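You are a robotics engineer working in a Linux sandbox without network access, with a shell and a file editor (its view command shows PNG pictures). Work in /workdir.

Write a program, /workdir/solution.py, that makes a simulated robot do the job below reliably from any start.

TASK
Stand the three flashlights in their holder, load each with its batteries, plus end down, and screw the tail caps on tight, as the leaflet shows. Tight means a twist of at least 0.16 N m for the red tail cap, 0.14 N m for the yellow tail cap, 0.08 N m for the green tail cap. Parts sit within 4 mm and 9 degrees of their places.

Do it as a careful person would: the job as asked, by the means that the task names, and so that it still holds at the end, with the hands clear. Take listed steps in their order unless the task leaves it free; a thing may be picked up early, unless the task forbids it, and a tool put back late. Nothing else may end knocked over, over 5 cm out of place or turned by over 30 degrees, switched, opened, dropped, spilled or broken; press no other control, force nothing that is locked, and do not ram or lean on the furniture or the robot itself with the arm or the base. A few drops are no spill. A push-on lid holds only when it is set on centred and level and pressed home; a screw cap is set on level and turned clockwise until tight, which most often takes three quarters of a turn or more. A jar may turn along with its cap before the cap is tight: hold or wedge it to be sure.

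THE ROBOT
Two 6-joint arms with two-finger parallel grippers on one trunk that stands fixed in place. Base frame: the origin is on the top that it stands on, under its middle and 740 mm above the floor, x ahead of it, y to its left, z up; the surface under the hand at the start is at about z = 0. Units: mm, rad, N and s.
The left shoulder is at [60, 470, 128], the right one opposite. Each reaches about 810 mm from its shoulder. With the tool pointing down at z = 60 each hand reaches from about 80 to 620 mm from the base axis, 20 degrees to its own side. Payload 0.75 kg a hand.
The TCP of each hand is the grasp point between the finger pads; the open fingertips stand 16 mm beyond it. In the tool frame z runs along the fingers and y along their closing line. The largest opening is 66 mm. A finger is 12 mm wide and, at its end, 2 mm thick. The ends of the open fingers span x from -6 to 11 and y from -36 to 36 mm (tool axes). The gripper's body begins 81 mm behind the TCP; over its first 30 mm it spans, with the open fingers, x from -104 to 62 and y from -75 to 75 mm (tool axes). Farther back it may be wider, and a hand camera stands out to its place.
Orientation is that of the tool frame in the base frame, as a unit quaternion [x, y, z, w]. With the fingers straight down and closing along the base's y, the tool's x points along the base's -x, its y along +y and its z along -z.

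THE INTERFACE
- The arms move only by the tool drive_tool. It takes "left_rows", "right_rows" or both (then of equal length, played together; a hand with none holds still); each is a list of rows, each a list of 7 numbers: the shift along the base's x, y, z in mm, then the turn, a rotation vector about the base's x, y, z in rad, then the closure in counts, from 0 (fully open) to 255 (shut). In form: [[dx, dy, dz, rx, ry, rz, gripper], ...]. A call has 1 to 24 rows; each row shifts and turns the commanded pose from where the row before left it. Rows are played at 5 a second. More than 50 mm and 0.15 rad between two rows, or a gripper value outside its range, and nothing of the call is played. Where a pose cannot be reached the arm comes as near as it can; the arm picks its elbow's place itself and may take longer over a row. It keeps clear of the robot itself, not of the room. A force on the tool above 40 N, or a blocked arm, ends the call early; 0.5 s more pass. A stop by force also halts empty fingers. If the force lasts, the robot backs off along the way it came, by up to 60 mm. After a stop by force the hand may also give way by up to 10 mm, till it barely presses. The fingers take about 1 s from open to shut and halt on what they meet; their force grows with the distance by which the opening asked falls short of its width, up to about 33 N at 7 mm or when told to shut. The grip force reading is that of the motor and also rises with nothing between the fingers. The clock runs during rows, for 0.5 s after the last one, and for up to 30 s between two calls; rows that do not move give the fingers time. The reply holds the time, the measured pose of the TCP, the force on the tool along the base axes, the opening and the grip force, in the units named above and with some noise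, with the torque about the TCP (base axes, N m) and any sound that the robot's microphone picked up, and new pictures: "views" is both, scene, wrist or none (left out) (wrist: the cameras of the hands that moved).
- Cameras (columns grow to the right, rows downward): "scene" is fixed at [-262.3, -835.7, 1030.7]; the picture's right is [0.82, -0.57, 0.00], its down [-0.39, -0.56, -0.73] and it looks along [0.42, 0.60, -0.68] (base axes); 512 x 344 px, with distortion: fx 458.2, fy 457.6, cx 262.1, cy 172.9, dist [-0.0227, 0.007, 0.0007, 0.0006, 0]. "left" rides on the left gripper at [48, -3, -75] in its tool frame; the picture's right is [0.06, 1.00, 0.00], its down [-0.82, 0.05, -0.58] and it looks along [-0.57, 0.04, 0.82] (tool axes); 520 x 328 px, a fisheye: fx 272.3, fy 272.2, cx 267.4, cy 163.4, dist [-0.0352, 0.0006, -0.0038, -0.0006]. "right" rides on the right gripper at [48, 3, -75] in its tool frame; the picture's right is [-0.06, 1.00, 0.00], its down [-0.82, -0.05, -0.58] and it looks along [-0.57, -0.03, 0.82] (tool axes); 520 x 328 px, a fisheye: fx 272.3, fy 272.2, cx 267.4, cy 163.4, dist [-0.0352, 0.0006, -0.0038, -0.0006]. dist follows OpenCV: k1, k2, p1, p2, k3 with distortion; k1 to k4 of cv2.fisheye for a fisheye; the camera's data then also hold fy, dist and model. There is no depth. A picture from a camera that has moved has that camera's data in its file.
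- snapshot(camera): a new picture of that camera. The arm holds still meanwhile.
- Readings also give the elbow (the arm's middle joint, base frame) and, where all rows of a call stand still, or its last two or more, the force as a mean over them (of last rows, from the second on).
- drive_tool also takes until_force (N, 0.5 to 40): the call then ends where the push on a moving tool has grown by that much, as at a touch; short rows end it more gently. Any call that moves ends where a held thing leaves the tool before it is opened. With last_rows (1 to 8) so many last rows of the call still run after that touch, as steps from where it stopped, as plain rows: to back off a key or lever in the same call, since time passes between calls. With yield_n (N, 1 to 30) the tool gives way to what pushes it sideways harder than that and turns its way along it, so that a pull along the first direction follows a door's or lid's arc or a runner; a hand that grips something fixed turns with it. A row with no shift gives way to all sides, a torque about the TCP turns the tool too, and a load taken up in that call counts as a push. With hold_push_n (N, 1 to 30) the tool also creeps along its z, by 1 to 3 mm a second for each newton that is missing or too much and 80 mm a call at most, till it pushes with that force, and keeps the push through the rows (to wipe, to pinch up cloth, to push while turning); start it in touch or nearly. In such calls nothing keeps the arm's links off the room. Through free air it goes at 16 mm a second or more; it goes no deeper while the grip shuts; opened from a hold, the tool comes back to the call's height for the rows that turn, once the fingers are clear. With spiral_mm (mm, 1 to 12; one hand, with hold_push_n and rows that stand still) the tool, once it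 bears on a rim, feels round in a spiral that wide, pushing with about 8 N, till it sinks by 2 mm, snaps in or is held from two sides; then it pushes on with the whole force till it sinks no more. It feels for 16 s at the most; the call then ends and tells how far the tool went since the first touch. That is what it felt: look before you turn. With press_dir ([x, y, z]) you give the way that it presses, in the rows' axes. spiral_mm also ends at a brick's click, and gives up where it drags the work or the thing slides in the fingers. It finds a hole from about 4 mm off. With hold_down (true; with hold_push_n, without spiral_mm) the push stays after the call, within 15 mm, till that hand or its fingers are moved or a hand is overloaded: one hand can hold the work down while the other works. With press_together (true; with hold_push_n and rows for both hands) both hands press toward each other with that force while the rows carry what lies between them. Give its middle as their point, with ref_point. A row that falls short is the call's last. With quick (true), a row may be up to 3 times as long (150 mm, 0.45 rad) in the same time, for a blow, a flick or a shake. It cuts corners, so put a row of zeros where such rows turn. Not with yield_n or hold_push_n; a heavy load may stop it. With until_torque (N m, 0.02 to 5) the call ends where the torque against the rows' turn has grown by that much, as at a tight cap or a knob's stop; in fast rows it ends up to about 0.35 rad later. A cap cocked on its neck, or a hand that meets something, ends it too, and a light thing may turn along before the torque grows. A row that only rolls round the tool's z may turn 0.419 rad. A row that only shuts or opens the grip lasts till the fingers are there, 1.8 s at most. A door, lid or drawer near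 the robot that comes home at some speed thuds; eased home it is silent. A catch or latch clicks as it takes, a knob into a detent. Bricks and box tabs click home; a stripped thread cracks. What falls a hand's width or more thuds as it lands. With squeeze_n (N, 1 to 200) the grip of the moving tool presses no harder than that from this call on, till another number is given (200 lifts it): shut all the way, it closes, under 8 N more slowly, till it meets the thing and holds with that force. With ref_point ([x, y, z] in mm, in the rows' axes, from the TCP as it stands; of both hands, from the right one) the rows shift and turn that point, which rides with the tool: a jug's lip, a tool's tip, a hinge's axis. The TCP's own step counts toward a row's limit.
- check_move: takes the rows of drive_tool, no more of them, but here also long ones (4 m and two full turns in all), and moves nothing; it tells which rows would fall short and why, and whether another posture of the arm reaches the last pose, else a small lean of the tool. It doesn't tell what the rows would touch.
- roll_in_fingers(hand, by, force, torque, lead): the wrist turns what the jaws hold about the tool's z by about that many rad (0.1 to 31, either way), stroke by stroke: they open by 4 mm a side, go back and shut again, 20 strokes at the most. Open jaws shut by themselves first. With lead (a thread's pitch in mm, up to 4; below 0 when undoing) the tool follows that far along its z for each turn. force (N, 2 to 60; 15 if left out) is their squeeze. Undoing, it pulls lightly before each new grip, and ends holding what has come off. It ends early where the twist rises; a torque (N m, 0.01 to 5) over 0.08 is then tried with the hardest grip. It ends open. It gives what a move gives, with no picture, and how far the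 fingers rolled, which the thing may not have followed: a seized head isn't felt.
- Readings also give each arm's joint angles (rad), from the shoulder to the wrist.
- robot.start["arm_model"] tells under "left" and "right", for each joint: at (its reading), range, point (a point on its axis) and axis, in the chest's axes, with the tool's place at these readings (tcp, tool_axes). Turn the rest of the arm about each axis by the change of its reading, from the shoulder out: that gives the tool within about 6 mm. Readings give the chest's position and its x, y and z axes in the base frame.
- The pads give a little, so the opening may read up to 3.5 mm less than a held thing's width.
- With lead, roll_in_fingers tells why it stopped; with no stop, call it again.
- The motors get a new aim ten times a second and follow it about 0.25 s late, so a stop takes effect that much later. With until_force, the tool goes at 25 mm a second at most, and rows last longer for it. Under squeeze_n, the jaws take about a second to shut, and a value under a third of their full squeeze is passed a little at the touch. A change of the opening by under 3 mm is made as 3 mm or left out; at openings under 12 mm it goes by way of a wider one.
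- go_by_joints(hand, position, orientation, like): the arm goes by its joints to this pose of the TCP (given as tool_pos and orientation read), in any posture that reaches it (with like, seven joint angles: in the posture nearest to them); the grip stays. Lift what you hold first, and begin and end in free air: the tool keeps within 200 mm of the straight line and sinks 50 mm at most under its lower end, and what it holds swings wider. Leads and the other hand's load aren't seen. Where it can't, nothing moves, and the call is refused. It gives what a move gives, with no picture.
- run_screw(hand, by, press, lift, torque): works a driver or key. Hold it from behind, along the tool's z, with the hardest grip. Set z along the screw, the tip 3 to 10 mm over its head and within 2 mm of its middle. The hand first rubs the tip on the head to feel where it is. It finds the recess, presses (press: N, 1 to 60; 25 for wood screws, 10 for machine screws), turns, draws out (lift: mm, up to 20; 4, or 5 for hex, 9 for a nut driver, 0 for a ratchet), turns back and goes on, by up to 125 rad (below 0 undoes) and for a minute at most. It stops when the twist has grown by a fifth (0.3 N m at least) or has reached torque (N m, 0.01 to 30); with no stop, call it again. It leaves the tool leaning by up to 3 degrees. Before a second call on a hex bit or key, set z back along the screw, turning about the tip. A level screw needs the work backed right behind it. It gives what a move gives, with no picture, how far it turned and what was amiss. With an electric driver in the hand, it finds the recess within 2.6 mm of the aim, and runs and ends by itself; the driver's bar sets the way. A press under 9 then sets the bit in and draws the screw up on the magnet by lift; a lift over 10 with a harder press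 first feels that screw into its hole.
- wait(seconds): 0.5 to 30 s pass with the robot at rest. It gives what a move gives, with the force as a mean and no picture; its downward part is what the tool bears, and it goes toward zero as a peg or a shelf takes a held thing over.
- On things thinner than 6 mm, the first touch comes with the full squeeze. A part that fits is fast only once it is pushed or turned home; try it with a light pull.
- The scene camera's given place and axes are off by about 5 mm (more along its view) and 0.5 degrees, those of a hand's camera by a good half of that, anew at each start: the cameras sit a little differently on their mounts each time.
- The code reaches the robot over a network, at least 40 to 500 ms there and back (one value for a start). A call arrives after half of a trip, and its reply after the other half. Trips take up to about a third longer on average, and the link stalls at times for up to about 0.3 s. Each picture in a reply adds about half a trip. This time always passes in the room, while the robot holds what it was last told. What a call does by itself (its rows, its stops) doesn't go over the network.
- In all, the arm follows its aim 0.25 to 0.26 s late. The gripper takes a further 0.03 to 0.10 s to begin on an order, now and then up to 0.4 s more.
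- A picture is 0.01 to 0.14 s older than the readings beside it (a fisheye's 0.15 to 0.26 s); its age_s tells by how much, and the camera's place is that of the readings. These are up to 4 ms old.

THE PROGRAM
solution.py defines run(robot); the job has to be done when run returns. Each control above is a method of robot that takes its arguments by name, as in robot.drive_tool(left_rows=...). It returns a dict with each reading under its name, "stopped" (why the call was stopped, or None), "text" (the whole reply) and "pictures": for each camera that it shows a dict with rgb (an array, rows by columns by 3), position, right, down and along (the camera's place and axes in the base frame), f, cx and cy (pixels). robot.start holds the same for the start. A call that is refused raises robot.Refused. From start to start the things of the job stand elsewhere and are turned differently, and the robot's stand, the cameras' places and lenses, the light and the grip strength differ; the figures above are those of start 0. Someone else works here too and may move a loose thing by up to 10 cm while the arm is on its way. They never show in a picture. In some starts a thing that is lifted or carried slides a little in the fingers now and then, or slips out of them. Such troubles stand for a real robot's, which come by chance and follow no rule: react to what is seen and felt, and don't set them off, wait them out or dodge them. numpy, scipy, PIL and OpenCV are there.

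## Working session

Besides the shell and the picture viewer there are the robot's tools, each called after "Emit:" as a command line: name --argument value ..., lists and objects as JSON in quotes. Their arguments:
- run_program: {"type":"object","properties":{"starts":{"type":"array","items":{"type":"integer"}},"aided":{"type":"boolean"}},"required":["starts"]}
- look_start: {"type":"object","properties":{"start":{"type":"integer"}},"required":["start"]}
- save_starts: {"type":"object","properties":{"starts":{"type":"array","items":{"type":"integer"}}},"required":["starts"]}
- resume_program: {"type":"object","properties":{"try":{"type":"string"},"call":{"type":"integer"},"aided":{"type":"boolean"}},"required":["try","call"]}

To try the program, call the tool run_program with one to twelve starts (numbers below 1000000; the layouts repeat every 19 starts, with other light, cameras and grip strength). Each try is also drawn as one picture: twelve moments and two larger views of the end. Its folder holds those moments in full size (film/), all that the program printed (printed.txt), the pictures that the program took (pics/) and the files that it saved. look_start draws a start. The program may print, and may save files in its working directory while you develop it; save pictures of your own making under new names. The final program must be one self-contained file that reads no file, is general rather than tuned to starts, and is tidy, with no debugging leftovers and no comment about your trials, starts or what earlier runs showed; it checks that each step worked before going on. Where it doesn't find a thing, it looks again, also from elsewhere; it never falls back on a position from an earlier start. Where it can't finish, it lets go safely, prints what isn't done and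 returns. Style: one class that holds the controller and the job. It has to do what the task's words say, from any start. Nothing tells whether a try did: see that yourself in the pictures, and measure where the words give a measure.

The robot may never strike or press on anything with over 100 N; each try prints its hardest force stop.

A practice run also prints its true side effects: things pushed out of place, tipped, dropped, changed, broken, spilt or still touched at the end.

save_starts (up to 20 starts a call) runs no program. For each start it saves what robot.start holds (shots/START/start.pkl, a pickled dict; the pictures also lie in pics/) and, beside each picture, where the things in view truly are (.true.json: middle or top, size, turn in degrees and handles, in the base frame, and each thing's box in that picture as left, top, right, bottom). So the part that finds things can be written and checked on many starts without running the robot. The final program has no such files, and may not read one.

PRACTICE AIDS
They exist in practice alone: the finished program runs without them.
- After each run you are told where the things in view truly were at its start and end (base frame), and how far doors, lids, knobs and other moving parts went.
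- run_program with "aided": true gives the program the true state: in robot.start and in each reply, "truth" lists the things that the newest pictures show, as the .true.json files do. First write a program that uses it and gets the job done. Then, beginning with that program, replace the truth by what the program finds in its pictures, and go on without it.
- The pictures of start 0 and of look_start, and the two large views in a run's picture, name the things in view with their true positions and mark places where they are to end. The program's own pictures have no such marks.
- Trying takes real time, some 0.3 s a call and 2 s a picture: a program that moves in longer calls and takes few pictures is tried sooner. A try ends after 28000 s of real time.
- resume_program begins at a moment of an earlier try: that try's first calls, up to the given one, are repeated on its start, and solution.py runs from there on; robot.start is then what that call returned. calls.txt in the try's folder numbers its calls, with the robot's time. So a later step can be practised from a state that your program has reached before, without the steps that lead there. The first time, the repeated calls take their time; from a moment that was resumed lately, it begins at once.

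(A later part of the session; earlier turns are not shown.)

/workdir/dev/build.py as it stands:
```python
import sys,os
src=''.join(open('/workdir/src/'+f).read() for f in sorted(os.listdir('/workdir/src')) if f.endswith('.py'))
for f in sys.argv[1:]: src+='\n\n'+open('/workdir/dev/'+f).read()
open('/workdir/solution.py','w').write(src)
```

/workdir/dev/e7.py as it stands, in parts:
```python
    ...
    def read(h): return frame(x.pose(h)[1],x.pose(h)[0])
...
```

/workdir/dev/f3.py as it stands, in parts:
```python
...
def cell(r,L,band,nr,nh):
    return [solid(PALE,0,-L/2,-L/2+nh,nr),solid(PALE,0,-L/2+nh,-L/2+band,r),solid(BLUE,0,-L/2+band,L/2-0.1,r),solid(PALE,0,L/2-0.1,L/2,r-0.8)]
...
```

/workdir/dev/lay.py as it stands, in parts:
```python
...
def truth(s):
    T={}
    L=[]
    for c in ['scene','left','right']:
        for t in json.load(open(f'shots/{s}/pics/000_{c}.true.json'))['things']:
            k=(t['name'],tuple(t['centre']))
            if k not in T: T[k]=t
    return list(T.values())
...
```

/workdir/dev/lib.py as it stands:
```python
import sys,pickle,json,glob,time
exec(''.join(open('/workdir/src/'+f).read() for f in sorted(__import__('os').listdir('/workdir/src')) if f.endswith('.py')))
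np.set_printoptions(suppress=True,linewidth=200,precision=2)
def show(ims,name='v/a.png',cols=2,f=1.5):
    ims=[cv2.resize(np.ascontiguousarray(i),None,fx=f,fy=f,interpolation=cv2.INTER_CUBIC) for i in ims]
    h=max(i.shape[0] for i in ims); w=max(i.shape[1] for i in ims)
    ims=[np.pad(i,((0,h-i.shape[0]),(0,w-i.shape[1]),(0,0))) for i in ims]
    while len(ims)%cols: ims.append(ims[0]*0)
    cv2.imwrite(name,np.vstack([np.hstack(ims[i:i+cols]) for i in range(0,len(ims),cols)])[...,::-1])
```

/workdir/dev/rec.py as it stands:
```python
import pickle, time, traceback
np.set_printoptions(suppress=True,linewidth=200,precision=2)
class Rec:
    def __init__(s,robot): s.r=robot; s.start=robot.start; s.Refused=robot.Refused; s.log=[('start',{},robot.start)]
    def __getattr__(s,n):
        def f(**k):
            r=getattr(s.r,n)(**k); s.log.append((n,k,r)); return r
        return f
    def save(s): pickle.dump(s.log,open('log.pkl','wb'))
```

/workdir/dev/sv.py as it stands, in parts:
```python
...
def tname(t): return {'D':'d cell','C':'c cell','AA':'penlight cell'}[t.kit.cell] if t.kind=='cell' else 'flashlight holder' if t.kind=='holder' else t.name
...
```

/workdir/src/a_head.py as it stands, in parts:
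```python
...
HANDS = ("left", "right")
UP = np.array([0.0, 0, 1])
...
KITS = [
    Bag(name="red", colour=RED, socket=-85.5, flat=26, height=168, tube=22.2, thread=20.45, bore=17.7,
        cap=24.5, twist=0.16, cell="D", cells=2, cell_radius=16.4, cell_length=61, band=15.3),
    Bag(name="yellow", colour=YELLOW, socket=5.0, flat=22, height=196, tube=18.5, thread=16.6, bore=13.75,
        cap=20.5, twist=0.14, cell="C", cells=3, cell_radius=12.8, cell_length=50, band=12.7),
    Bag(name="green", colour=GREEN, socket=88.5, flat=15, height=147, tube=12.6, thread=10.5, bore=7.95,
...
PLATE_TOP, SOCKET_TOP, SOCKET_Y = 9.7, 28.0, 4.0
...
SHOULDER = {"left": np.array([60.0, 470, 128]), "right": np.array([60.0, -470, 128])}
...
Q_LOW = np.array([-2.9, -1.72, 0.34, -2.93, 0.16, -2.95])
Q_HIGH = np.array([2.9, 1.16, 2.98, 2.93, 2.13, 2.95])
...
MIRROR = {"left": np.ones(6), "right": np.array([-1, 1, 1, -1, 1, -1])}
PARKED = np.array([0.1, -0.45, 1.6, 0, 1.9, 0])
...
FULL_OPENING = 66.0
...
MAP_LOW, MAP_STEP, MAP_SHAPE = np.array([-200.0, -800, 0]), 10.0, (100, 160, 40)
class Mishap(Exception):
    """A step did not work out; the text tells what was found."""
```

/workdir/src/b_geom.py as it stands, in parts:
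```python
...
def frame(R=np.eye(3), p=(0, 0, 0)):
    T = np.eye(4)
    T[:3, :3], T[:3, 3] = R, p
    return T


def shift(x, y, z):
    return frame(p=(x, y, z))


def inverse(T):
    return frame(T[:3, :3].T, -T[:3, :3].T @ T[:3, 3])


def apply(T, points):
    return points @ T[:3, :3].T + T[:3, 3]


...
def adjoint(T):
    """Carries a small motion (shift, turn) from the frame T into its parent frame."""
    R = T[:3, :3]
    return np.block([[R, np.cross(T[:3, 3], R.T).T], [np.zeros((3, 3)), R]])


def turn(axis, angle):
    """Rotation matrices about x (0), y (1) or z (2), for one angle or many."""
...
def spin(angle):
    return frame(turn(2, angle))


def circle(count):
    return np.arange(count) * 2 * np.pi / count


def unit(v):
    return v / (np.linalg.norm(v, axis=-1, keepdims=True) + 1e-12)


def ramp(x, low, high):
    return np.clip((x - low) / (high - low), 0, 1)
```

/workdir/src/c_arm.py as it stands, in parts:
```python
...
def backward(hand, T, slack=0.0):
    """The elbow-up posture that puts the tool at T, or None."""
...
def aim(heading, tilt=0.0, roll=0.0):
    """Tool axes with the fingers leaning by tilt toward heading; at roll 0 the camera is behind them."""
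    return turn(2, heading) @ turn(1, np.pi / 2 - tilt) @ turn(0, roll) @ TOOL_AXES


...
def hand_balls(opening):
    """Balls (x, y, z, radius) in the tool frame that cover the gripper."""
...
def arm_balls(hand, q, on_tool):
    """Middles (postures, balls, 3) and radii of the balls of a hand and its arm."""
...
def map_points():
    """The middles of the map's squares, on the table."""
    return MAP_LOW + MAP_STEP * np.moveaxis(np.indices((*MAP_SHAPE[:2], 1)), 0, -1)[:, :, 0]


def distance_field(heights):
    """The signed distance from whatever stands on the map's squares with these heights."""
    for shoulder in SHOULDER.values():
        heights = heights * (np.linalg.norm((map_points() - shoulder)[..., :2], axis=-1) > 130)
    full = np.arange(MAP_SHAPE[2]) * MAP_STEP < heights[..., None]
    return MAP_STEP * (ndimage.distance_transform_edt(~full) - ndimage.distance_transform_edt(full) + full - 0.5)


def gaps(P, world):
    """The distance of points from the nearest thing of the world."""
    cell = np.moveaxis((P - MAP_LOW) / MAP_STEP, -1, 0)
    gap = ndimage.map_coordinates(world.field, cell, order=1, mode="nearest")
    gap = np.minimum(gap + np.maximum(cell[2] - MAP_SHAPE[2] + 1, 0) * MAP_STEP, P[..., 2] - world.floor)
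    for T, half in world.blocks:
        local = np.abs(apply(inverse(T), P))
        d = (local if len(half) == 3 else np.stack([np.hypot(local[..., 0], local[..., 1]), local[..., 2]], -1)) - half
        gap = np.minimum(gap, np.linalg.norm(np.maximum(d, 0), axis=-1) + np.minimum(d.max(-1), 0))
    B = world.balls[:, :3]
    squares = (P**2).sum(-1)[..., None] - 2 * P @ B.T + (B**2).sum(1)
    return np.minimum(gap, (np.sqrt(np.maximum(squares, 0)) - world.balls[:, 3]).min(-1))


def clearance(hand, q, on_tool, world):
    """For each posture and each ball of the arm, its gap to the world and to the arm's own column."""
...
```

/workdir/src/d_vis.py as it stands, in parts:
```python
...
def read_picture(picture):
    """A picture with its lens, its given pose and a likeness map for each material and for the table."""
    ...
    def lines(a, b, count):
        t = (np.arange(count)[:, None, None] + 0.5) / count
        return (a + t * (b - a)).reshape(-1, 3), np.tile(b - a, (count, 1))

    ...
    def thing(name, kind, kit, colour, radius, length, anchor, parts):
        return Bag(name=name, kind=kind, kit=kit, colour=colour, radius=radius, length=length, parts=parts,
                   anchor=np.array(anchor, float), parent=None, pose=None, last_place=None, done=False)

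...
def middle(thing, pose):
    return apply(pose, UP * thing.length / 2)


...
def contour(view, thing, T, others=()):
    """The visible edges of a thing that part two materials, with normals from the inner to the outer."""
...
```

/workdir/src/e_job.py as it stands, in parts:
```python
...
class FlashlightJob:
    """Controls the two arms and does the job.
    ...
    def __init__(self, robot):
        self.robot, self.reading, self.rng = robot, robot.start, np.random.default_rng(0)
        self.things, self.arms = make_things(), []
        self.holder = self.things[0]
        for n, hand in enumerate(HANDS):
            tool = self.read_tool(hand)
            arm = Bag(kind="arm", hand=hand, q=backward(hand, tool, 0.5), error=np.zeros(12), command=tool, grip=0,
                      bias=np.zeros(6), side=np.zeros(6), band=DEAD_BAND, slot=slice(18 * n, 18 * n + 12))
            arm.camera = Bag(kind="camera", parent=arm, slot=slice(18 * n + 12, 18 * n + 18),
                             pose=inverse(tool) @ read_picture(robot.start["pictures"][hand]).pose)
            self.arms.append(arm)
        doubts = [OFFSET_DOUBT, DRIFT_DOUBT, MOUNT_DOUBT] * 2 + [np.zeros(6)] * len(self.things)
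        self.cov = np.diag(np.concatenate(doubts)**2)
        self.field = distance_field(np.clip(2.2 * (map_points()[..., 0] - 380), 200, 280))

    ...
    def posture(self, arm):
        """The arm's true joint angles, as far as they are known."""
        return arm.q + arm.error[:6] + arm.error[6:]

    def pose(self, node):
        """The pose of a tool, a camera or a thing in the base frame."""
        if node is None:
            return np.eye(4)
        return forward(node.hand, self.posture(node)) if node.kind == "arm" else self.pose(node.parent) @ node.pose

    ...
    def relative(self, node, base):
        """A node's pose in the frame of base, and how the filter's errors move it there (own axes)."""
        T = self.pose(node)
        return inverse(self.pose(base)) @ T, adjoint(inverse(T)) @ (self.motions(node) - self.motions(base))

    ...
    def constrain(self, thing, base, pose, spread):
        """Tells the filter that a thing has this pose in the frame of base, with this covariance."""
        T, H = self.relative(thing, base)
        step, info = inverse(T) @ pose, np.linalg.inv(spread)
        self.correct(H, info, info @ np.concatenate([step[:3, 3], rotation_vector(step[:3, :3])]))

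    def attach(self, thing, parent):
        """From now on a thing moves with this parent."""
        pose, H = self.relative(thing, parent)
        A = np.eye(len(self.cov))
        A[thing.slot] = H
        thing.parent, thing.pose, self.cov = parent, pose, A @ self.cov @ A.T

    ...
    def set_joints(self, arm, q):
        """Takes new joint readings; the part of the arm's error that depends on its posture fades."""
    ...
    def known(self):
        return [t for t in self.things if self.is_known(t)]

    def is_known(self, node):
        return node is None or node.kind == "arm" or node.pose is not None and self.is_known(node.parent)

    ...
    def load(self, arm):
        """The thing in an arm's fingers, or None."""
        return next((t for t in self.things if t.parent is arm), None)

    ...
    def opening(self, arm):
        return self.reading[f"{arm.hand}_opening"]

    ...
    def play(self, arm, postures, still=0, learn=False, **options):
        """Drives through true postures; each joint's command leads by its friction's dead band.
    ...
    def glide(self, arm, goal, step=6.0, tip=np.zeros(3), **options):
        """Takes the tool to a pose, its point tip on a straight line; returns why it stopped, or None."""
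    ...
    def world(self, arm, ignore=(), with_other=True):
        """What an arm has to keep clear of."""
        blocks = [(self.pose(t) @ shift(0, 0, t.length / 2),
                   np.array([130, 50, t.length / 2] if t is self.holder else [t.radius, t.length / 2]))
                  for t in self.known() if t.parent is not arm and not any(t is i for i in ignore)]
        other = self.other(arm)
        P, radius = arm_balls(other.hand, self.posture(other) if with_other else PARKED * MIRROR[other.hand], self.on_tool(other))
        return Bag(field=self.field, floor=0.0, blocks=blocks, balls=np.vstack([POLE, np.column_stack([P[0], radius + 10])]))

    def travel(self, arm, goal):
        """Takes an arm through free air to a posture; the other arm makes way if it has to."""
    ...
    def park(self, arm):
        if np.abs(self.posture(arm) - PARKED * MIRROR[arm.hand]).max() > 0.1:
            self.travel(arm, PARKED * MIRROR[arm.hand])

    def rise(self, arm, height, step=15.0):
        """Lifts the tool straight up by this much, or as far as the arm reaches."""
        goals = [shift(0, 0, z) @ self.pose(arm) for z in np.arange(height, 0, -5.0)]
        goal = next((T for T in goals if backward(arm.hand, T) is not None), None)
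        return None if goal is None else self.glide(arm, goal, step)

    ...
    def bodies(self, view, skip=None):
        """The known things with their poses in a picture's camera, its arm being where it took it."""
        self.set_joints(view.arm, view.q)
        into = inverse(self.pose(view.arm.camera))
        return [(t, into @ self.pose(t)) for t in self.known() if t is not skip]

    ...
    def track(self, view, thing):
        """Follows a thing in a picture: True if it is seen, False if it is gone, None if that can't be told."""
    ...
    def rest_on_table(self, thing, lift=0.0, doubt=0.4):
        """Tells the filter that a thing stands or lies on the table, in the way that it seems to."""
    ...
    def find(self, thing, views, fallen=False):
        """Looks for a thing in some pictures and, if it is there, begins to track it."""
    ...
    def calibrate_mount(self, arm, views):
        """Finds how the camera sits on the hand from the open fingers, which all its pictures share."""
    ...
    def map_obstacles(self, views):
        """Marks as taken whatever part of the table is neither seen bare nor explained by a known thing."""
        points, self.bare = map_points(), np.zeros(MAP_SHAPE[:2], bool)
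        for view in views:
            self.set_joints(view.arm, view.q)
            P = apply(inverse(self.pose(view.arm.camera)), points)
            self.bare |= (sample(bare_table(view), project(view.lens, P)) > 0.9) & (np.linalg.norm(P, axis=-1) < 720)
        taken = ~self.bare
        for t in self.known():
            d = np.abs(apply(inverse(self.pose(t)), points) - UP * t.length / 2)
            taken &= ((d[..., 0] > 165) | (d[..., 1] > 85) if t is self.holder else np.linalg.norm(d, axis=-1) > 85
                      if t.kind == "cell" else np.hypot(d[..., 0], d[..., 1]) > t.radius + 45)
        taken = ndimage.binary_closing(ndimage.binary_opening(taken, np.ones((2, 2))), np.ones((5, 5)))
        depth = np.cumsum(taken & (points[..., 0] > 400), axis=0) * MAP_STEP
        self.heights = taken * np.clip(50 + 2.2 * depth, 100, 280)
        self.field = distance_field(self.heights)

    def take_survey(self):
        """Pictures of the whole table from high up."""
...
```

View /workdir/v/a.png

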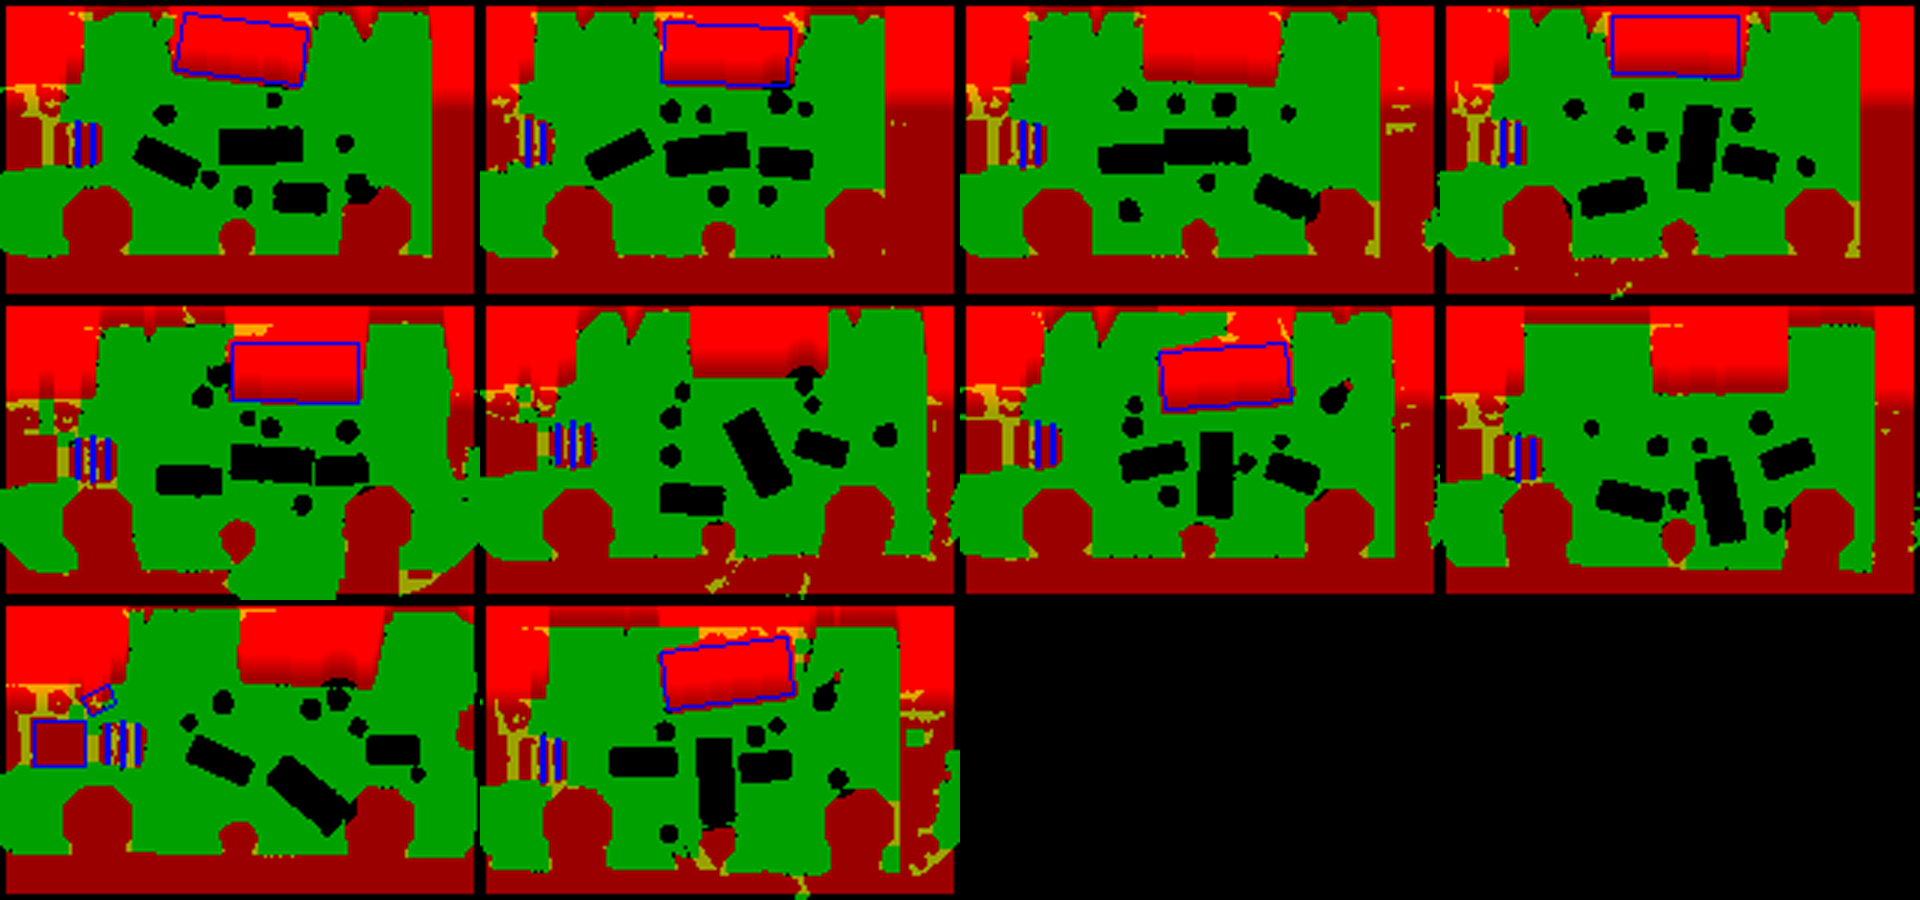

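```bash
cd /workdir && python - <<'E'
s=open('src/e_job.py').read()
s=s.replace('''        taken = ndimage.binary_closing(ndimage.binary_opening(taken, np.ones((2, 2))), np.ones((5, 5)))
        depth = np.cumsum(taken & (points[..., 0] > 400), axis=0) * MAP_STEP
        self.heights = taken * np.clip(50 + 2.2 * depth, 100, 280)
        self.field = distance_field(self.heights)
''','''        labels = ndimage.label(ndimage.binary_closing(ndimage.binary_opening(taken, np.ones((2, 2))), np.ones((5, 5))))[0]
        taken = (labels > 0) & (np.bincount(labels.ravel())[labels] > 14)
        depth = np.cumsum(taken & (points[..., 0] > 400), axis=0) * MAP_STEP
        self.field = distance_field(taken * np.clip(50 + 2.2 * depth, 95, 280))
''')
s=s.replace('''        other = self.other(arm)
        P, radius = arm_balls(other.hand, self.posture(other) if with_other''','''        blocks += [(shift(x, y, 0), np.array([112, 25])) for x, y, _ in SHOULDER.values()]
        other = self.other(arm)
        P, radius = arm_balls(other.hand, self.posture(other) if with_other''')
open('src/e_job.py','w').write(s)
s=open('src/c_arm.py').read()
s+='''

def grasp_pose(thing, tilt, roll=0.0):
    """The tool's pose in a thing's frame, the fingers leaning by tilt from the way that it goes in."""
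    if thing.kind == "light":
        height, pad = thing.length - 32, 10.0
    elif thing.kind == "cap":
        height, pad = 13.0, 10.0
    else:
        height, pad = 0.22 * thing.length + 17, np.clip(22 - thing.radius, 9, 14.5)
    R = aim(0, tilt, roll)
    return frame(R, UP * height - R @ [4, 0, pad])


def grip_width(thing):
    return 2 * (thing.kit.tube if thing.kind == "light" else thing.radius)


def open_width(thing):
    return min(grip_width(thing) + (17 if thing.kind == "cell" else 24), FULL_OPENING)


def rate(hand, poses, lifts, on_tool, world):
    """For each tool pose, how awkward it is to hold it at these heights above it; infinite if impossible."""
    costs = np.full(len(poses), np.inf)
    postures = [[backward(hand, shift(0, 0, z) @ T) for z in lifts] for T in poses]
    reached = [n for n, some in enumerate(postures) if all(q is not None for q in some)]
    if reached:
        q = np.array([postures[n] for n in reached])
        gap = clearance(hand, q.reshape(-1, 6), on_tool, world).reshape(len(q), -1)
        crowded = np.sort(ramp(gap, 35, 0)**3, axis=1)[:, -6:].sum(1)
        limits = (ramp(np.minimum(q - Q_LOW, Q_HIGH - q), [0.3, 0.2, 0.25, 0.5, 0.25, 0.5], 0)**2).sum(2).max(1)
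        twisted = np.ptp(q, axis=1).max(1)**2 + 0.05 * q[:, 0, 5]**2 + 0.1 * q[:, 0, 3]**2
        costs[reached] = np.where(gap.min(1) > 2.5, crowded + 2 * limits + twisted, np.inf)
    return costs
'''
open('src/c_arm.py','w').write(s)
s=open('src/c_arm.py').read()
s=s.replace("    gap = np.minimum(gap + np.maximum(cell[2] - MAP_SHAPE[2] + 1, 0) * MAP_STEP, P[..., 2] - world.floor)","    gap = np.minimum(gap + np.maximum(cell[2] - MAP_SHAPE[2] + 1, 0) * MAP_STEP, P[..., 2] - world.floor)")
open('src/c_arm.py','w').write(s)
E
cat > src/f_plan.py <<'E'

    # ------------------------------------------------------------ planning

    def goal_of(self, thing):
        """Where a thing is to be let go: in which base, at which poses, and how far above them it enters."""
        kit = thing.kit
        if thing.kind == "light":
            return Bag(base=self.holder, entry=SOCKET_TOP - PLATE_TOP, tilts=(0,),
                       seats=[shift(kit.socket, SOCKET_Y, PLATE_TOP) @ spin(a) for a in circle(6)])
        entry, tilts = (17.0, (0.95, 1.1, 1.25, 1.4)) if thing.kind == "cell" else (4.0, (0,))
        return Bag(base=self.light_of(kit), entry=entry, tilts=tilts,
                   seats=[shift(0, 0, kit.height - entry) @ spin(a) for a in circle(24)])

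    def light_of(self, kit):
        return next(t for t in self.things if t.kit is kit and t.kind == "light")

    def hover_height(self, thing):
        """How far above its grasp the hand waits, with the fingertips clear of the thing."""
        return {"light": 56.0, "cap": 40.0, "cell": thing.radius + 28}[thing.kind]

    def rate_picks(self, arm, thing, pose, grasps):
        world = self.world(arm, [thing], with_other=False)
        world.floor = -12.0
        return rate(arm.hand, [pose @ G for G in grasps], (0, self.hover_height(thing)), hand_balls(open_width(thing)), world)

    def rate_seats(self, arm, thing, goal, grasp):
        """How awkward each seat of a goal is for a thing held with this grasp."""
        poses = [self.pose(goal.base) @ seat @ grasp for seat in goal.seats]
        world = self.world(arm, [thing] + [goal.base] * (thing.kind != "light"), with_other=False)
        world.floor = -12.0
        return rate(arm.hand, poses, (0, goal.entry + 16), hand_balls(grip_width(thing) + 14), world)

    def plan(self, thing, pose, goal, arms=None):
        """The best arm and grasp to take a thing from a pose to a goal, or None."""
        lying = abs(pose[2, 2]) < 0.5
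        down = np.arctan2(-pose[2, 1], -pose[2, 0])
        spins = down + np.array([0, -0.25, 0.25]) if lying else circle(24)
        period = 4 if len(goal.seats) == 6 else 1
        best = Bag(cost=np.inf)
        for arm in arms or self.arms:
            for tilt, roll in [(tilt, roll) for tilt in goal.tilts for roll in ((0, np.pi) if tilt else (0,))]:
                grasps = [spin(a) @ grasp_pose(thing, tilt, roll) for a in spins]
                costs = self.rate_picks(arm, thing, pose, grasps) + 0.7 * (tilt - goal.tilts[len(goal.tilts) // 3])**2 + 1.5 * roll
                costs += 25 * (spins - down)**2 if lying else 0
                for n in range(period):
                    if np.isfinite(costs[n::period]).any():
                        costs[n::period] += self.rate_seats(arm, thing, goal, grasps[n]).min()
                if costs.min() < best.cost:
                    best = Bag(cost=costs.min(), arm=arm, grasp=grasps[np.argmin(costs)], tilt=tilt, roll=roll)
        return best if np.isfinite(best.cost) else None

    def plan_relay(self, thing, goal):
        """A free spot on the table, as a goal, from which one of the arms can go on; with the plan to get there."""
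        spots = map_points()[::3, ::3][ndimage.binary_erosion(self.bare, np.ones((7, 7)))[::3, ::3]]
        room = gaps(spots + 12 * UP, Bag(**{**vars(self.world(self.arms[0], [thing], False)), "floor": -99.0})) - thing.radius
        reach = np.array([np.linalg.norm((spots - SHOULDER[hand])[:, :2], axis=1) for hand in HANDS])
        order = np.argsort(reach.max(0) - 2 * np.minimum(room, 60))
        best = Bag(cost=np.inf)
        for n in order[room[order] > 18][:24]:
            standing = shift(*spots[n])
            stop = Bag(base=None, entry=0.0, tilts=(0, 0.25, 0.5, 0.75), seats=[standing @ spin(a) for a in circle(24)])
            second = self.plan(thing, standing, goal)
            first = second and self.plan(thing, self.pose(thing), stop)
            if first and first.cost + second.cost + ramp(room[n], 50, 15) < best.cost:
                best = Bag(cost=first.cost + second.cost + ramp(room[n], 50, 15), plan=first, goal=stop)
        return best if np.isfinite(best.cost) else None
E
cat > dev/t7.py <<'E'
from lib import *
from lay import truth
from sv import tname
class R: pass
LEAF={1:(618,-9,-92),4:None}
def scene(s):
    r=R(); r.start=pickle.load(open(f'shots/{s}/start.pkl','rb')); j=FlashlightJob(r); T=truth(s); used=[]
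    for t in j.things:
        g=next((x for x in T if x['name']==tname(t) and not any(x is u for u in used)),None)
        if g is None: continue
        used.append(g); a=np.radians(g['yaw'])
        t.pose=shift(*g['centre'])@(spin(a+np.pi/2)@frame(turn(1,np.pi/2)) if t.kind=='cell' else spin(a))@shift(0,0,-t.length/2)
    pts=map_points(); taken=np.zeros(MAP_SHAPE[:2],bool)
    L=[x for x in T if 'leaflet' in x['name']]
    c,a=(L[0]['centre'],L[0]['yaw']) if L else ({6:(554,-190,0),10:(543,-91,0)}.get(s,(max(x['centre'][0] for x in T if abs(x['centre'][1])<300)+150,-100,0)),-90)
    d=np.abs(apply(inverse(shift(*c)@spin(np.radians(a))),pts)); taken|=(d[...,0]<220)&(d[...,1]<108)
    ymax=max(x['centre'][1] for x in T if 'cell' in x['name'] or 'cap' in x['name'] or x['name'].endswith('flashlight'))
    taken|=(pts[...,1]>max(ymax+130,360))&(pts[...,0]>200); taken|=pts[...,0]<-60; taken|=np.hypot(pts[...,0],pts[...,1])<50
    j.bare=~taken
    for t in j.known():
        if t.kind=='cell': j.bare&=np.linalg.norm(pts-middle(t,t.pose),axis=-1)>45
    for p in SHOULDER.values(): j.bare&=np.linalg.norm((pts-p)[...,:2],axis=-1)>115
    depth=np.cumsum(taken&(pts[...,0]>400),axis=0)*MAP_STEP; j.field=distance_field(taken*np.clip(50+2.2*depth,95,280))
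    for a in j.arms: a.q=PARKED*MIRROR[a.hand]
    return j
if __name__=='__main__':
  for s in map(int,sys.argv[1:]):
    j=scene(s); t0=time.time(); out=[]
    for t in [j.light_of(KITS[k]) for k in (2,0,1)]+[t for t in j.things if t.kind=='cell']+[t for t in j.things if t.kind=='cap']:
        if t.pose is None: continue
        g=j.goal_of(t); p=j.plan(t,t.pose,g); txt=(t.name[0]+t.kind[0] if t.kind!='cell' else t.kit.cell)+':'
        if p is None and t.kind!='cell':
            r=j.plan_relay(t,g)
            if r: txt+=f'[{r.plan.arm.hand[0]} {r.plan.tilt} {r.plan.roll:.0f} {r.plan.cost:.1f}]'; t.pose=r.goal.seats[0]; p=j.plan(t,t.pose,g)
        txt+=f'{p.arm.hand[0]}{p.cost:.1f}'+(f'/{p.tilt}' if p.tilt else '')+('f' if p.roll else '') if p else 'NONE'
        out.append(txt); t.parent,t.pose=g.base,g.seats[0]@shift(0,0,-40*(t.kind=='cell'))
    print(s,' '.join(out),round(time.time()-t0),flush=True)
E
(python dev/t7.py 0 1 2 3 4 5 6 7 8 9 >/tmp/a.txt & python dev/t7.py 10 11 12 13 14 15 16 17 18 > /tmp/b.txt; wait); cat /tmp/a.txt /tmp/b.txt
```

```text
Traceback (most recent call last):
  File "/workdir/dev/t7.py", line 31, in <module>
    g=j.goal_of(t); p=j.plan(t,t.pose,g); txt=(t.name[0]+t.kind[0] if t.kind!='cell' else t.kit.cell)+':'
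                      ~~~~~~^^^^^^^^^^^^
  File "<string>", line 1123, in plan
  File "<string>", line 1104, in rate_picks
  File "<string>", line 329, in rate
  File "<string>", line 115, in ramp
TypeError: unsupported operand type(s) for -: 'int' and 'list'
Traceback (most recent call last):
  File "/workdir/dev/t7.py", line 31, in <module>
    g=j.goal_of(t); p=j.plan(t,t.pose,g); txt=(t.name[0]+t.kind[0] if t.kind!='cell' else t.kit.cell)+':'
                      ~~~~~~^^^^^^^^^^^^
  File "<string>", line 1123, in plan
  File "<string>", line 1104, in rate_picks
  File "<string>", line 329, in rate
  File "<string>", line 115, in ramp
TypeError: unsupported operand type(s) for -: 'int' and 'list'
```

```bash
cd /workdir && sed -i 's/ramp(np.minimum(q - Q_LOW, Q_HIGH - q), \[0.3, 0.2, 0.25, 0.5, 0.25, 0.5\], 0)/ramp(np.minimum(q - Q_LOW, Q_HIGH - q) \/ [0.3, 0.2, 0.25, 0.5, 0.25, 0.5], 1, 0)/' src/c_arm.py && (python dev/t7.py 0 1 2 3 4 5 6 7 8 9 >/tmp/a.txt & python dev/t7.py 10 11 12 13 14 15 16 17 18 > /tmp/b.txt; wait); cat /tmp/a.txt /tmp/b.txt
```

```text
0 gl:[l 0.5 0 0.1]r0.0 rl:r0.8 yl:r0.1 D:l2.4/1.25 D:l2.6/0.95 C:r2.5/1.4 C:r3.2/1.25 C:r1.3/0.95 AA:l3.2/1.1 AA:l1.9/1.1 rc:l1.7 yc:r0.9 gc:[r 0.5 0 1.2]r0.9 9
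1 gl:[r 0.5 0 0.1]r0.0 rl:[r 0.25 0 0.0]l0.0 yl:l0.1 D:l2.4/1.4 D:l2.6/0.95 C:r2.4/1.25 C:r3.2/1.25 C:r1.4/0.95 AA:l2.0/1.25 AA:l1.1/0.95 rc:l1.5 yc:[r 0.25 0 0.9]l0.9 gc:r1.9 11
2 gl:[l 0.25 0 0.0]r0.0 rl:[r 0.25 0 0.0]l0.0 yl:[l 0.25 0 0.0]r0.1 D:l2.4/1.25 D:l4.8/0.95 C:r2.5/1.25 C:r3.2/1.25 C:r2.1/0.95 AA:l2.1/1.25 AA:l1.1/0.95 rc:l1.4 yc:r1.3 gc:r0.9 7
3 gl:l0.4 rl:r0.1 yl:[l 0.5 0 0.1]r0.1 D:l2.4/1.25 D:l2.5/0.95 C:r2.2/1.25 C:r3.4/1.25 C:r1.3/0.95 AA:l1.9/1.1 AA:l1.1/0.95 rc:[l 0.25 0 0.9]r1.4 yc:r0.9 gc:[l 0.25 0 0.9]r0.9 9
4 gl:[l 0.25 0 0.0]r0.0 rl:[r 0.5 0 0.1]l0.0 yl:l0.1 D:l2.4/1.4 D:l2.6/0.95 C:r2.2/1.25 C:r3.4/1.25 C:r1.3/0.95 AA:l1.9/1.25 AA:l1.2/1.1 rc:l1.4 yc:[r 0.25 0 0.9]l1.0 gc:r0.9 8
5 gl:[l 0.25 0 0.0]r0.0 rl:[r 0.5 0 0.1]l0.1 yl:r0.7 D:l2.5/1.25 D:l3.1/0.95 C:r2.3/1.25 C:r3.3/1.25 C:r1.3/0.95 AA:l1.9/1.25 AA:l1.1/0.95 rc:[r 0.5 0 3.2]l1.4 yc:r1.2 gc:r1.1 7
6 gl:[l 0.75 0 0.3]r0.0 rl:r0.0 yl:r0.1 D:l2.4/1.25 D:l2.8/1.4 C:r3.0/0.95 C:r3.4/1.25 C:r1.3/0.95 AA:l3.2/1.1 AA:l1.9/1.1 rc:[l 0.25 0 0.9]r1.4 yc:r0.9 gc:[l 0.5 0 1.5]r0.9 8
7 gl:l0.1 rl:r0.1 yl:l0.1 D:l2.5/1.25 D:l2.8/0.95 C:r2.6/1.4 C:r3.2/1.25 C:r1.3/0.95 AA:l1.8/1.25 AA:l1.2/0.95 rc:[l 0.25 0 0.9]r1.4 yc:r0.9 gc:[r 0.25 0 0.9]l0.9 7
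8 gl:[l 0.25 0 0.0]r0.0 rl:r0.1 yl:[l 0.5 0 0.1]r0.0 D:l2.4/1.4 D:l2.5/0.95 C:r2.2/1.25 C:r3.4/1.25 C:r1.3/0.95 AA:l1.8/0.95 AA:l1.0/0.95 rc:[l 0.25 0 0.9]r1.4 yc:[r 0.5 0 1.0]r0.9 gc:r0.9 12
9 gl:l0.1 rl:[l 0.5 0 0.1]r0.0 yl:l0.1 D:l2.4/1.25 D:l2.7/1.1 C:r2.3/1.1 C:r3.3/1.25 C:r1.3/0.95 AA:l1.9/0.95 AA:l1.2/0.95 rc:[l 0.25 0 0.9]r1.4 yc:[r 0.5 0 1.2]r0.9 gc:r1.0 8
10 gl:[l 0.5 0 0.1]r0.1 rl:r0.0 yl:[r 0.5 0 0.1]r0.1 D:l2.7/1.1 D:l3.0/1.25 C:r2.2/1.25 C:r3.5/1.25 C:r1.3/0.95 AA:l1.9/1.25 AA:l1.2/1.1 rc:l2.2 yc:r1.2 gc:r0.9 5
11 gl:[l 0.25 0 0.0]r0.0 rl:[r 0.25 0 0.0]l0.0 yl:l0.2 D:l2.5/1.25 D:l2.6/0.95 C:r2.4/1.25 C:r3.3/1.25 C:r1.3/0.95 AA:l1.8/1.25 AA:l1.1/0.95 rc:l1.4 yc:l5.2 gc:r0.9 8
12 gl:[l 0.25 0 0.0]r0.0 rl:[r 0.25 0 0.0]l0.0 yl:[l 0.5 0 0.1]r0.1 D:l2.4/1.4 D:l2.7/1.1 C:r2.6/1.25 C:r1.4/0.95 AA:l1.9/1.25 AA:l1.1/0.95 rc:l1.4 yc:r2.1 gc:r2.2 9
13 gl:[l 0.25 0 0.1]r0.2 rl:r0.1 yl:r0.1 D:l2.5/1.25 D:l2.5/0.95 C:r2.2/0.95 C:r3.2/1.25 C:r1.6/1.25 AA:l2.1/0.95 AA:l1.1/0.95 rc:[r 0.25 0 0.9]r1.4 yc:r1.2 gc:r1.1 7
14 gl:[l 0.25 0 0.0]r0.1 rl:[r 0.25 0 0.0]l0.1 yl:r0.1 D:l2.4/1.4 D:l2.7/0.95 C:r2.3/1.25 C:r3.5/1.25 C:r1.4/0.95 AA:l1.8/1.4 AA:l1.1/0.95 rc:[r 0.25 0 1.6]l1.4 yc:r2.9 gc:r1.0 9
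15 gl:[l 0.25 0 0.0]r0.0 rl:r0.1 yl:[l 0.5 0 0.1]r0.1 D:l2.4/1.25 D:l2.6/1.1 C:r2.1/1.1 C:r3.2/1.1 C:r1.2/1.1 AA:l3.9/1.25 AA:l2.7/1.25 rc:r2.0 yc:r0.9 gc:r0.9 5
16 gl:[l 0.25 0 0.0]r0.0 rl:r0.3 yl:l0.1 D:l2.4/1.4 D:l2.6/0.95 C:r2.3/1.25 C:r3.3/1.25 C:r1.3/0.95 AA:l1.9/1.25 AA:l1.1/0.95 rc:[r 0.25 0 0.9]l1.4 yc:r1.2 gc:r0.9 5
17 gl:l0.1 rl:[r 0.5 0 0.3]l0.0 yl:l0.1 D:l2.5/1.25 D:l2.6/0.95 C:r2.2/1.25 C:r3.3/1.25 C:r1.5/1.25 AA:l1.8/1.25 AA:l1.1/0.95 rc:r1.6 yc:r1.3 gc:[r 0.5 0 1.6]l0.9 7
18 gl:[l 0.5 0 0.1]r0.0 rl:l0.1 yl:l0.1 D:l2.4/1.4 D:l2.8/1.4 C:r2.1/1.25 C:r3.4/1.25 C:r1.3/0.95 AA:l1.8/1.25 AA:l1.4/1.25 rc:l1.8 yc:[r 0.5 0 1.0]l1.8 gc:r0.9 5
```

```bash
cd /workdir && python - <<'E'
s=open('src/e_job.py').read()
s=s.replace('''            arm.camera = Bag(kind="camera", parent=arm, slot=slice(18 * n + 12, 18 * n + 18),
                             pose=inverse(tool) @ read_picture(robot.start["pictures"][hand]).pose)
''','''            arm.mount = inverse(tool) @ read_picture(robot.start["pictures"][hand]).pose
            arm.camera = Bag(kind="camera", parent=arm, pose=arm.mount, slot=slice(18 * n + 12, 18 * n + 18))
''')
s=s.replace('''        other = self.other(arm)
        P, radius = arm_balls(other.hand, self.posture(other), self.on_tool(other))
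        view.arm''','''        other = self.other(arm)
        self.set_joints(arm, backward(arm.hand, view.pose @ inverse(arm.mount), 0.5))
        P, radius = arm_balls(other.hand, self.posture(other), self.on_tool(other))
        view.arm''')
s+='''
    def survey(self):
        """Finds all things and maps what else stands on the table."""
        for arm in self.arms:
            self.rise(arm, 290 - self.pose(arm)[2, 3])
        self.park(self.arms[0])
        views = self.take_survey()
        now = [arm.q for arm in self.arms]
        for arm in self.arms:
            self.calibrate_mount(arm, views)
        for thing in sorted(self.things, key=lambda t: ("holder", "light", "cap", "cell").index(t.kind)):
            self.find(thing, views)
        self.map_obstacles(views)
        for arm, q in zip(self.arms, now):
            self.set_joints(arm, q)

    def look(self, arm, *wanted):
        """Takes a picture and follows the things in it; the wanted ones have to be among them."""
        view, eye, seen = self.snap(arm), self.pose(arm.camera)[:3, 3], []
        near = [t for t in self.known() if np.linalg.norm(middle(t, self.pose(t)) - eye) < 480
                and not (t.kind == "cell" and t.done)]
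        for thing in sorted(near, key=lambda t: any(t is w for w in wanted)):
            found = self.is_known(thing) and self.track(view, thing)
            if found:
                seen.append(thing)
            elif found is False and self.is_known(thing):
                thing.last_place, thing.parent, thing.pose = middle(thing, self.pose(thing)), None, None
        for thing in wanted:
            if not any(thing is t for t in seen):
                raise Mishap(f"the {thing.name} is not seen where it was expected")
        return view
'''
open('src/e_job.py','w').write(s)
E
cat > src/g_steps.py <<'E'

    # ------------------------------------------------------------ handling

    def set_opening(self, arm, width, **options):
        grip = int(round(255 * (1 - width / FULL_OPENING)))
        if grip != arm.grip:
            arm.grip = grip
            self.play(arm, [], still=2, **options)

    def miss(self, arm, goal, tip):
        """How far the tool's point tip is from where it is at the goal: sideways, and upward."""
        d = apply(self.pose(arm), tip) - apply(goal, tip)
        return np.hypot(d[0], d[1]), d[2]

    def steer(self, arm, goal, tip, sideways, upward=2.0, step=6.0):
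        """Glides to a pose, and again until the point tip is within these distances of its place."""
        for _ in range(4):
            stopped = self.glide(arm, goal, step, tip, still=1)
            if stopped:
                raise Mishap(f"the {arm.hand} hand was stopped: {stopped}")
            off, high = self.miss(arm, goal, tip)
            if off < sideways and abs(high) < upward:
                break

    def arrive(self, arm, goal, heights):
        """Travels to the first of these heights above a pose that the arm reaches with room around it."""
        world, on_tool = self.world(arm, with_other=False), self.on_tool(arm)
        postures = [q for q in (backward(arm.hand, shift(0, 0, z) @ goal) for z in heights) if q is not None]
        if not postures:
            raise Mishap(f"the {arm.hand} arm can't reach that far")
        self.travel(arm, next((q for q in postures if clearance(arm.hand, q, on_tool, world).min() > 20), postures[-1]))

    def pick(self, arm, thing, grasp):
        """Takes a thing from the table and lifts it."""
        def goal(height=0.0):
            return shift(0, 0, height) @ self.pose(thing) @ grasp

        hover, pads = self.hover_height(thing), np.array([4, 0, 12.0])
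        self.set_opening(arm, open_width(thing))
        self.arrive(arm, goal(), hover + np.array([70, 45, 20, 0]))
        self.look(arm, thing)
        self.steer(arm, goal(hover), pads, 2.0, 4.0, 10.0)
        self.look(arm, thing)
        self.steer(arm, goal(8), pads, 1.5, 4.0)
        self.look(arm, thing)
        self.steer(arm, goal(), pads, 1.0, 1.0, 4.0)
        self.attach(thing, arm)
        self.set_opening(arm, 0)
        if not -5 < self.opening(arm) - grip_width(thing) < 2:
            raise Mishap(f"the fingers did not close on the {thing.name}")
        self.centre_in_fingers(thing)
        self.rise(arm, 45, 8.0)
        self.look(arm, thing)

    def centre_in_fingers(self, thing):
        """Tells the filter that the closing fingers have brought a thing's axis midway between them."""
        about_pads = adjoint(inverse(thing.pose) @ shift(4, 0, 11))
        self.cov[thing.slot, thing.slot] += about_pads @ np.diag(np.array([0.6, 3, 0.6, 0.03, 0.03, 0.03])**2) @ about_pads.T
        axis, pinch = thing.pose[:3, 2], apply(inverse(thing.pose), np.array([4, 0, 11.0])) * UP
        pose = frame(Rotation.align_vectors(axis * [1, 0, 1], axis)[0].as_matrix() @ thing.pose[:3, :3])
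        pose[:3, 3] = apply(thing.pose, pinch) * [1, 0, 1] - apply(pose, pinch)
        normal = np.cross(axis, [0, 1, 0])
        spread = np.diag([1e4, 0.3**2, 1e4, 10, 10, 10])
        spread[3:, 3:] -= (10 - 0.015**2) * np.outer(unit(normal), unit(normal))
        self.constrain(thing, thing.parent, pose, about_pads @ spread @ about_pads.T)

    def line_up(self, arm, thing, goal):
        """Carries a held thing to just above its goal. Returns the tool's pose for any height above the seat."""
        costs = self.rate_seats(arm, thing, goal, inverse(thing.pose))
        if not np.isfinite(costs.min()):
            raise Mishap(f"the {thing.name} can't be brought to its place the way it is held")
        seat, watched = goal.seats[np.argmin(costs)], [thing] + [goal.base] * (goal.base is not None)

        def tool(height):
            return self.pose(goal.base) @ shift(0, 0, height) @ seat @ inverse(thing.pose)

        self.arrive(arm, tool(goal.entry), (40, 28, 16))
        self.look(arm, *watched)
        self.steer(arm, tool(goal.entry + 14), thing.pose[:3, 3], 2.0, 4.0)
        self.look(arm, *watched)
        if goal.base is not None:
            for attempt in range(4):
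                self.steer(arm, tool(goal.entry + 5), thing.pose[:3, 3], 0.6, 2.5)
                self.look(arm, *watched)
                if self.miss(arm, tool(0), thing.pose[:3, 3])[0] < 0.8:
                    break
        return tool

    def let_go(self, arm, thing, base):
        self.attach(thing, base)
        self.cov[thing.slot, thing.slot] += np.diag(np.array([1.5, 1.5, 3, 0.03, 0.03, 0.03])**2)
        self.set_opening(arm, open_width(thing))

    def set_down(self, arm, thing, goal):
        """Stands a held thing on the table."""
        tool = self.line_up(arm, thing, goal)
        self.steer(arm, tool(3), thing.pose[:3, 3], 3.0, 2.0)
        self.glide(arm, tool(-2), 2.5, thing.pose[:3, 3], still=1)
        self.let_go(arm, thing, None)
        self.rest_on_table(thing)
        self.rise(arm, self.hover_height(thing), 10.0)
        self.look(arm, thing)

    def fetch(self, thing):
        """Picks a thing up with an arm that can take it to its goal, by way of the table if need be."""
        goal = self.goal_of(thing)
        plan = self.plan(thing, self.pose(thing), goal)
        if plan is None:
            relay = self.plan_relay(thing, goal)
            if relay is None:
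                raise Mishap(f"no way was found to handle the {thing.name}")
            self.pick(relay.plan.arm, thing, relay.plan.grasp)
            self.set_down(relay.plan.arm, thing, relay.goal)
            plan = self.plan(thing, self.pose(thing), goal)
        self.pick(plan.arm, thing, plan.grasp)
        return plan.arm, goal

    def stand_light(self, light):
        arm, goal = self.fetch(light)
        tool = self.line_up(arm, light, goal)
        self.glide(arm, tool(goal.entry - 7), 3.0, light.pose[:3, 3], still=1)
        self.look(arm, light, self.holder)
        self.glide(arm, tool(-2), 4.0, light.pose[:3, 3], still=1)
        self.look(arm, light, self.holder)
        self.let_go(arm, light, self.holder)
        seat = max(goal.seats, key=lambda T: T[:3, 0] @ light.pose[:3, 0])
        self.constrain(light, self.holder, seat, np.diag(np.array([0.6, 0.6, 0.2, 0.003, 0.003, 0.03])**2))
        self.rise(arm, self.hover_height(light), 10.0)
        self.look(arm, light)
        light.done = True

    def load_cell(self, cell):
        arm, goal = self.fetch(cell)
        tool = self.line_up(arm, cell, goal)
        self.glide(arm, tool(goal.entry - 6), 3.0, cell.pose[:3, 3], still=1)
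        self.look(arm, cell, goal.base)
        self.glide(arm, tool(0), 4.0, cell.pose[:3, 3], still=1)
        self.look(arm, cell, goal.base)
        self.let_go(arm, cell, goal.base)
        cell.done, cell.pose = True, shift(0, 0, 40)
        self.rise(arm, 50, 10.0)
        self.look(arm, goal.base)
E
cat >> dev/rec.py <<'E'
def tname(t): return {'D':'d cell','C':'c cell','AA':'penlight cell'}[t.kit.cell] if t.kind=='cell' else 'flashlight holder' if t.kind=='holder' else t.name
class Dev(FlashlightJob):
    n=0; notes=[]; goal=None; lines=[]
    def say(s,*a): s.lines.append(' '.join(map(str,a)))
    def order(s,c,**k):
        r=super().order(c,**k)
        if r.get('stopped') or 'sound' in r: s.say('  STOP',len(s.robot.log),r.get('stopped'),r.get('sound'))
        return r
    def measure(s,view,thing,extra=0.0):
        r=super().measure(view,thing,extra)
        if r: s.notes.append(f"{thing.name[0]}{thing.kind[0] if thing.kind!='cell' else thing.name[-1]}{'+' if np.ndim(extra) else ''}{r.support:.2f}/{r.surprise:.0f}")
        return r
    def true(s,t):
        c=middle(t,s.pose(t)); L=[x for x in s.robot.log[-1][2].get('truth',[]) if x['name']==tname(t)]
        return min(L,key=lambda x:np.linalg.norm(c-x['centre'])) if L else None
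    def snap(s,arm):
        s.view=super().snap(arm); return s.view
    def look(s,arm,*wanted):
        s.notes=[]
        try: return super().look(arm,*wanted)
        finally:
            v=s.view; s.n+=1; f=2; im=cv2.resize(v.picture['rgb'],None,fx=f,fy=f,interpolation=cv2.INTER_CUBIC)
            for t,T in s.bodies(v):
                if t.kind=='cell' and t.done: continue
                for u in contour(v,t,T,s.bodies(v,t)).uv: cv2.circle(im,tuple(np.round(((u+0.5)*f-0.5)*16).astype(int)),12,(0,255,255),-1,cv2.LINE_AA,4)
            cv2.putText(im,str(s.n),(10,640),0,1.2,(255,255,255),2); cv2.imwrite(f'o{s.n:03d}.jpg',im[...,::-1])
            txt=''; W=[w for w in wanted if s.is_known(w)]
            if len(W)==2:
                a,b=W; T,H=s.relative(a,b); R=s.pose(b)[:3,:3]
                seat=np.array([a.kit.socket,SOCKET_Y,PLATE_TOP]) if b is s.holder else UP*a.kit.height
                txt=f'tip {R@(T[:3,3]-seat)} sd {np.sqrt(np.diag(H@s.cov@H.T))[:3]} lean {(R@T[:3,2])[:2]*57.3}'
                ta,tb=s.true(a),s.true(b)
                if ta and tb: txt+=f" err {middle(a,s.pose(a))-middle(b,s.pose(b))-np.subtract(ta['centre'],tb['centre'])} tilt {ta['tilt']}"
            elif len(W)==1:
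                a=W[0]; T=s.relative(a,arm)[0]; txt=f'in tool {T[:3,3]} {T[:3,2]} op {s.opening(arm)}'; ta=s.true(a)
                if ta: txt+=f" err {middle(a,s.pose(a))-ta['centre']} tilt {ta['tilt']}"
            s.say(f' {s.n} c{len(s.robot.log)-1} {arm.hand[0]}',txt,'F',s.reading[arm.hand+'_contact_force'],' '.join(s.notes))
    def pick(s,arm,t,g): s.say('PICK',t.name,arm.hand,round(s.reading['time'])); super().pick(arm,t,g)
    def line_up(s,arm,t,g): s.say('LINE',t.name); return super().line_up(arm,t,g)
    def finish(s): open('notes.txt','w').write('\n'.join(s.lines)+'\n'); s.robot.save()
np.set_printoptions(precision=1)
E
cat > dev/x2.py <<'E'
def run(robot):
    j=Dev(Rec(robot))
    try:
        j.survey()
        for k in (2,0,1): j.stand_light(j.light_of(KITS[k]))
        for t in j.things:
            if t.kind=='cell': j.load_cell(t)
    except Mishap as e: print('Mishap',e)
    finally: j.finish()
E
python dev/build.py rec.py x2.py
```

```text
(no output)
```

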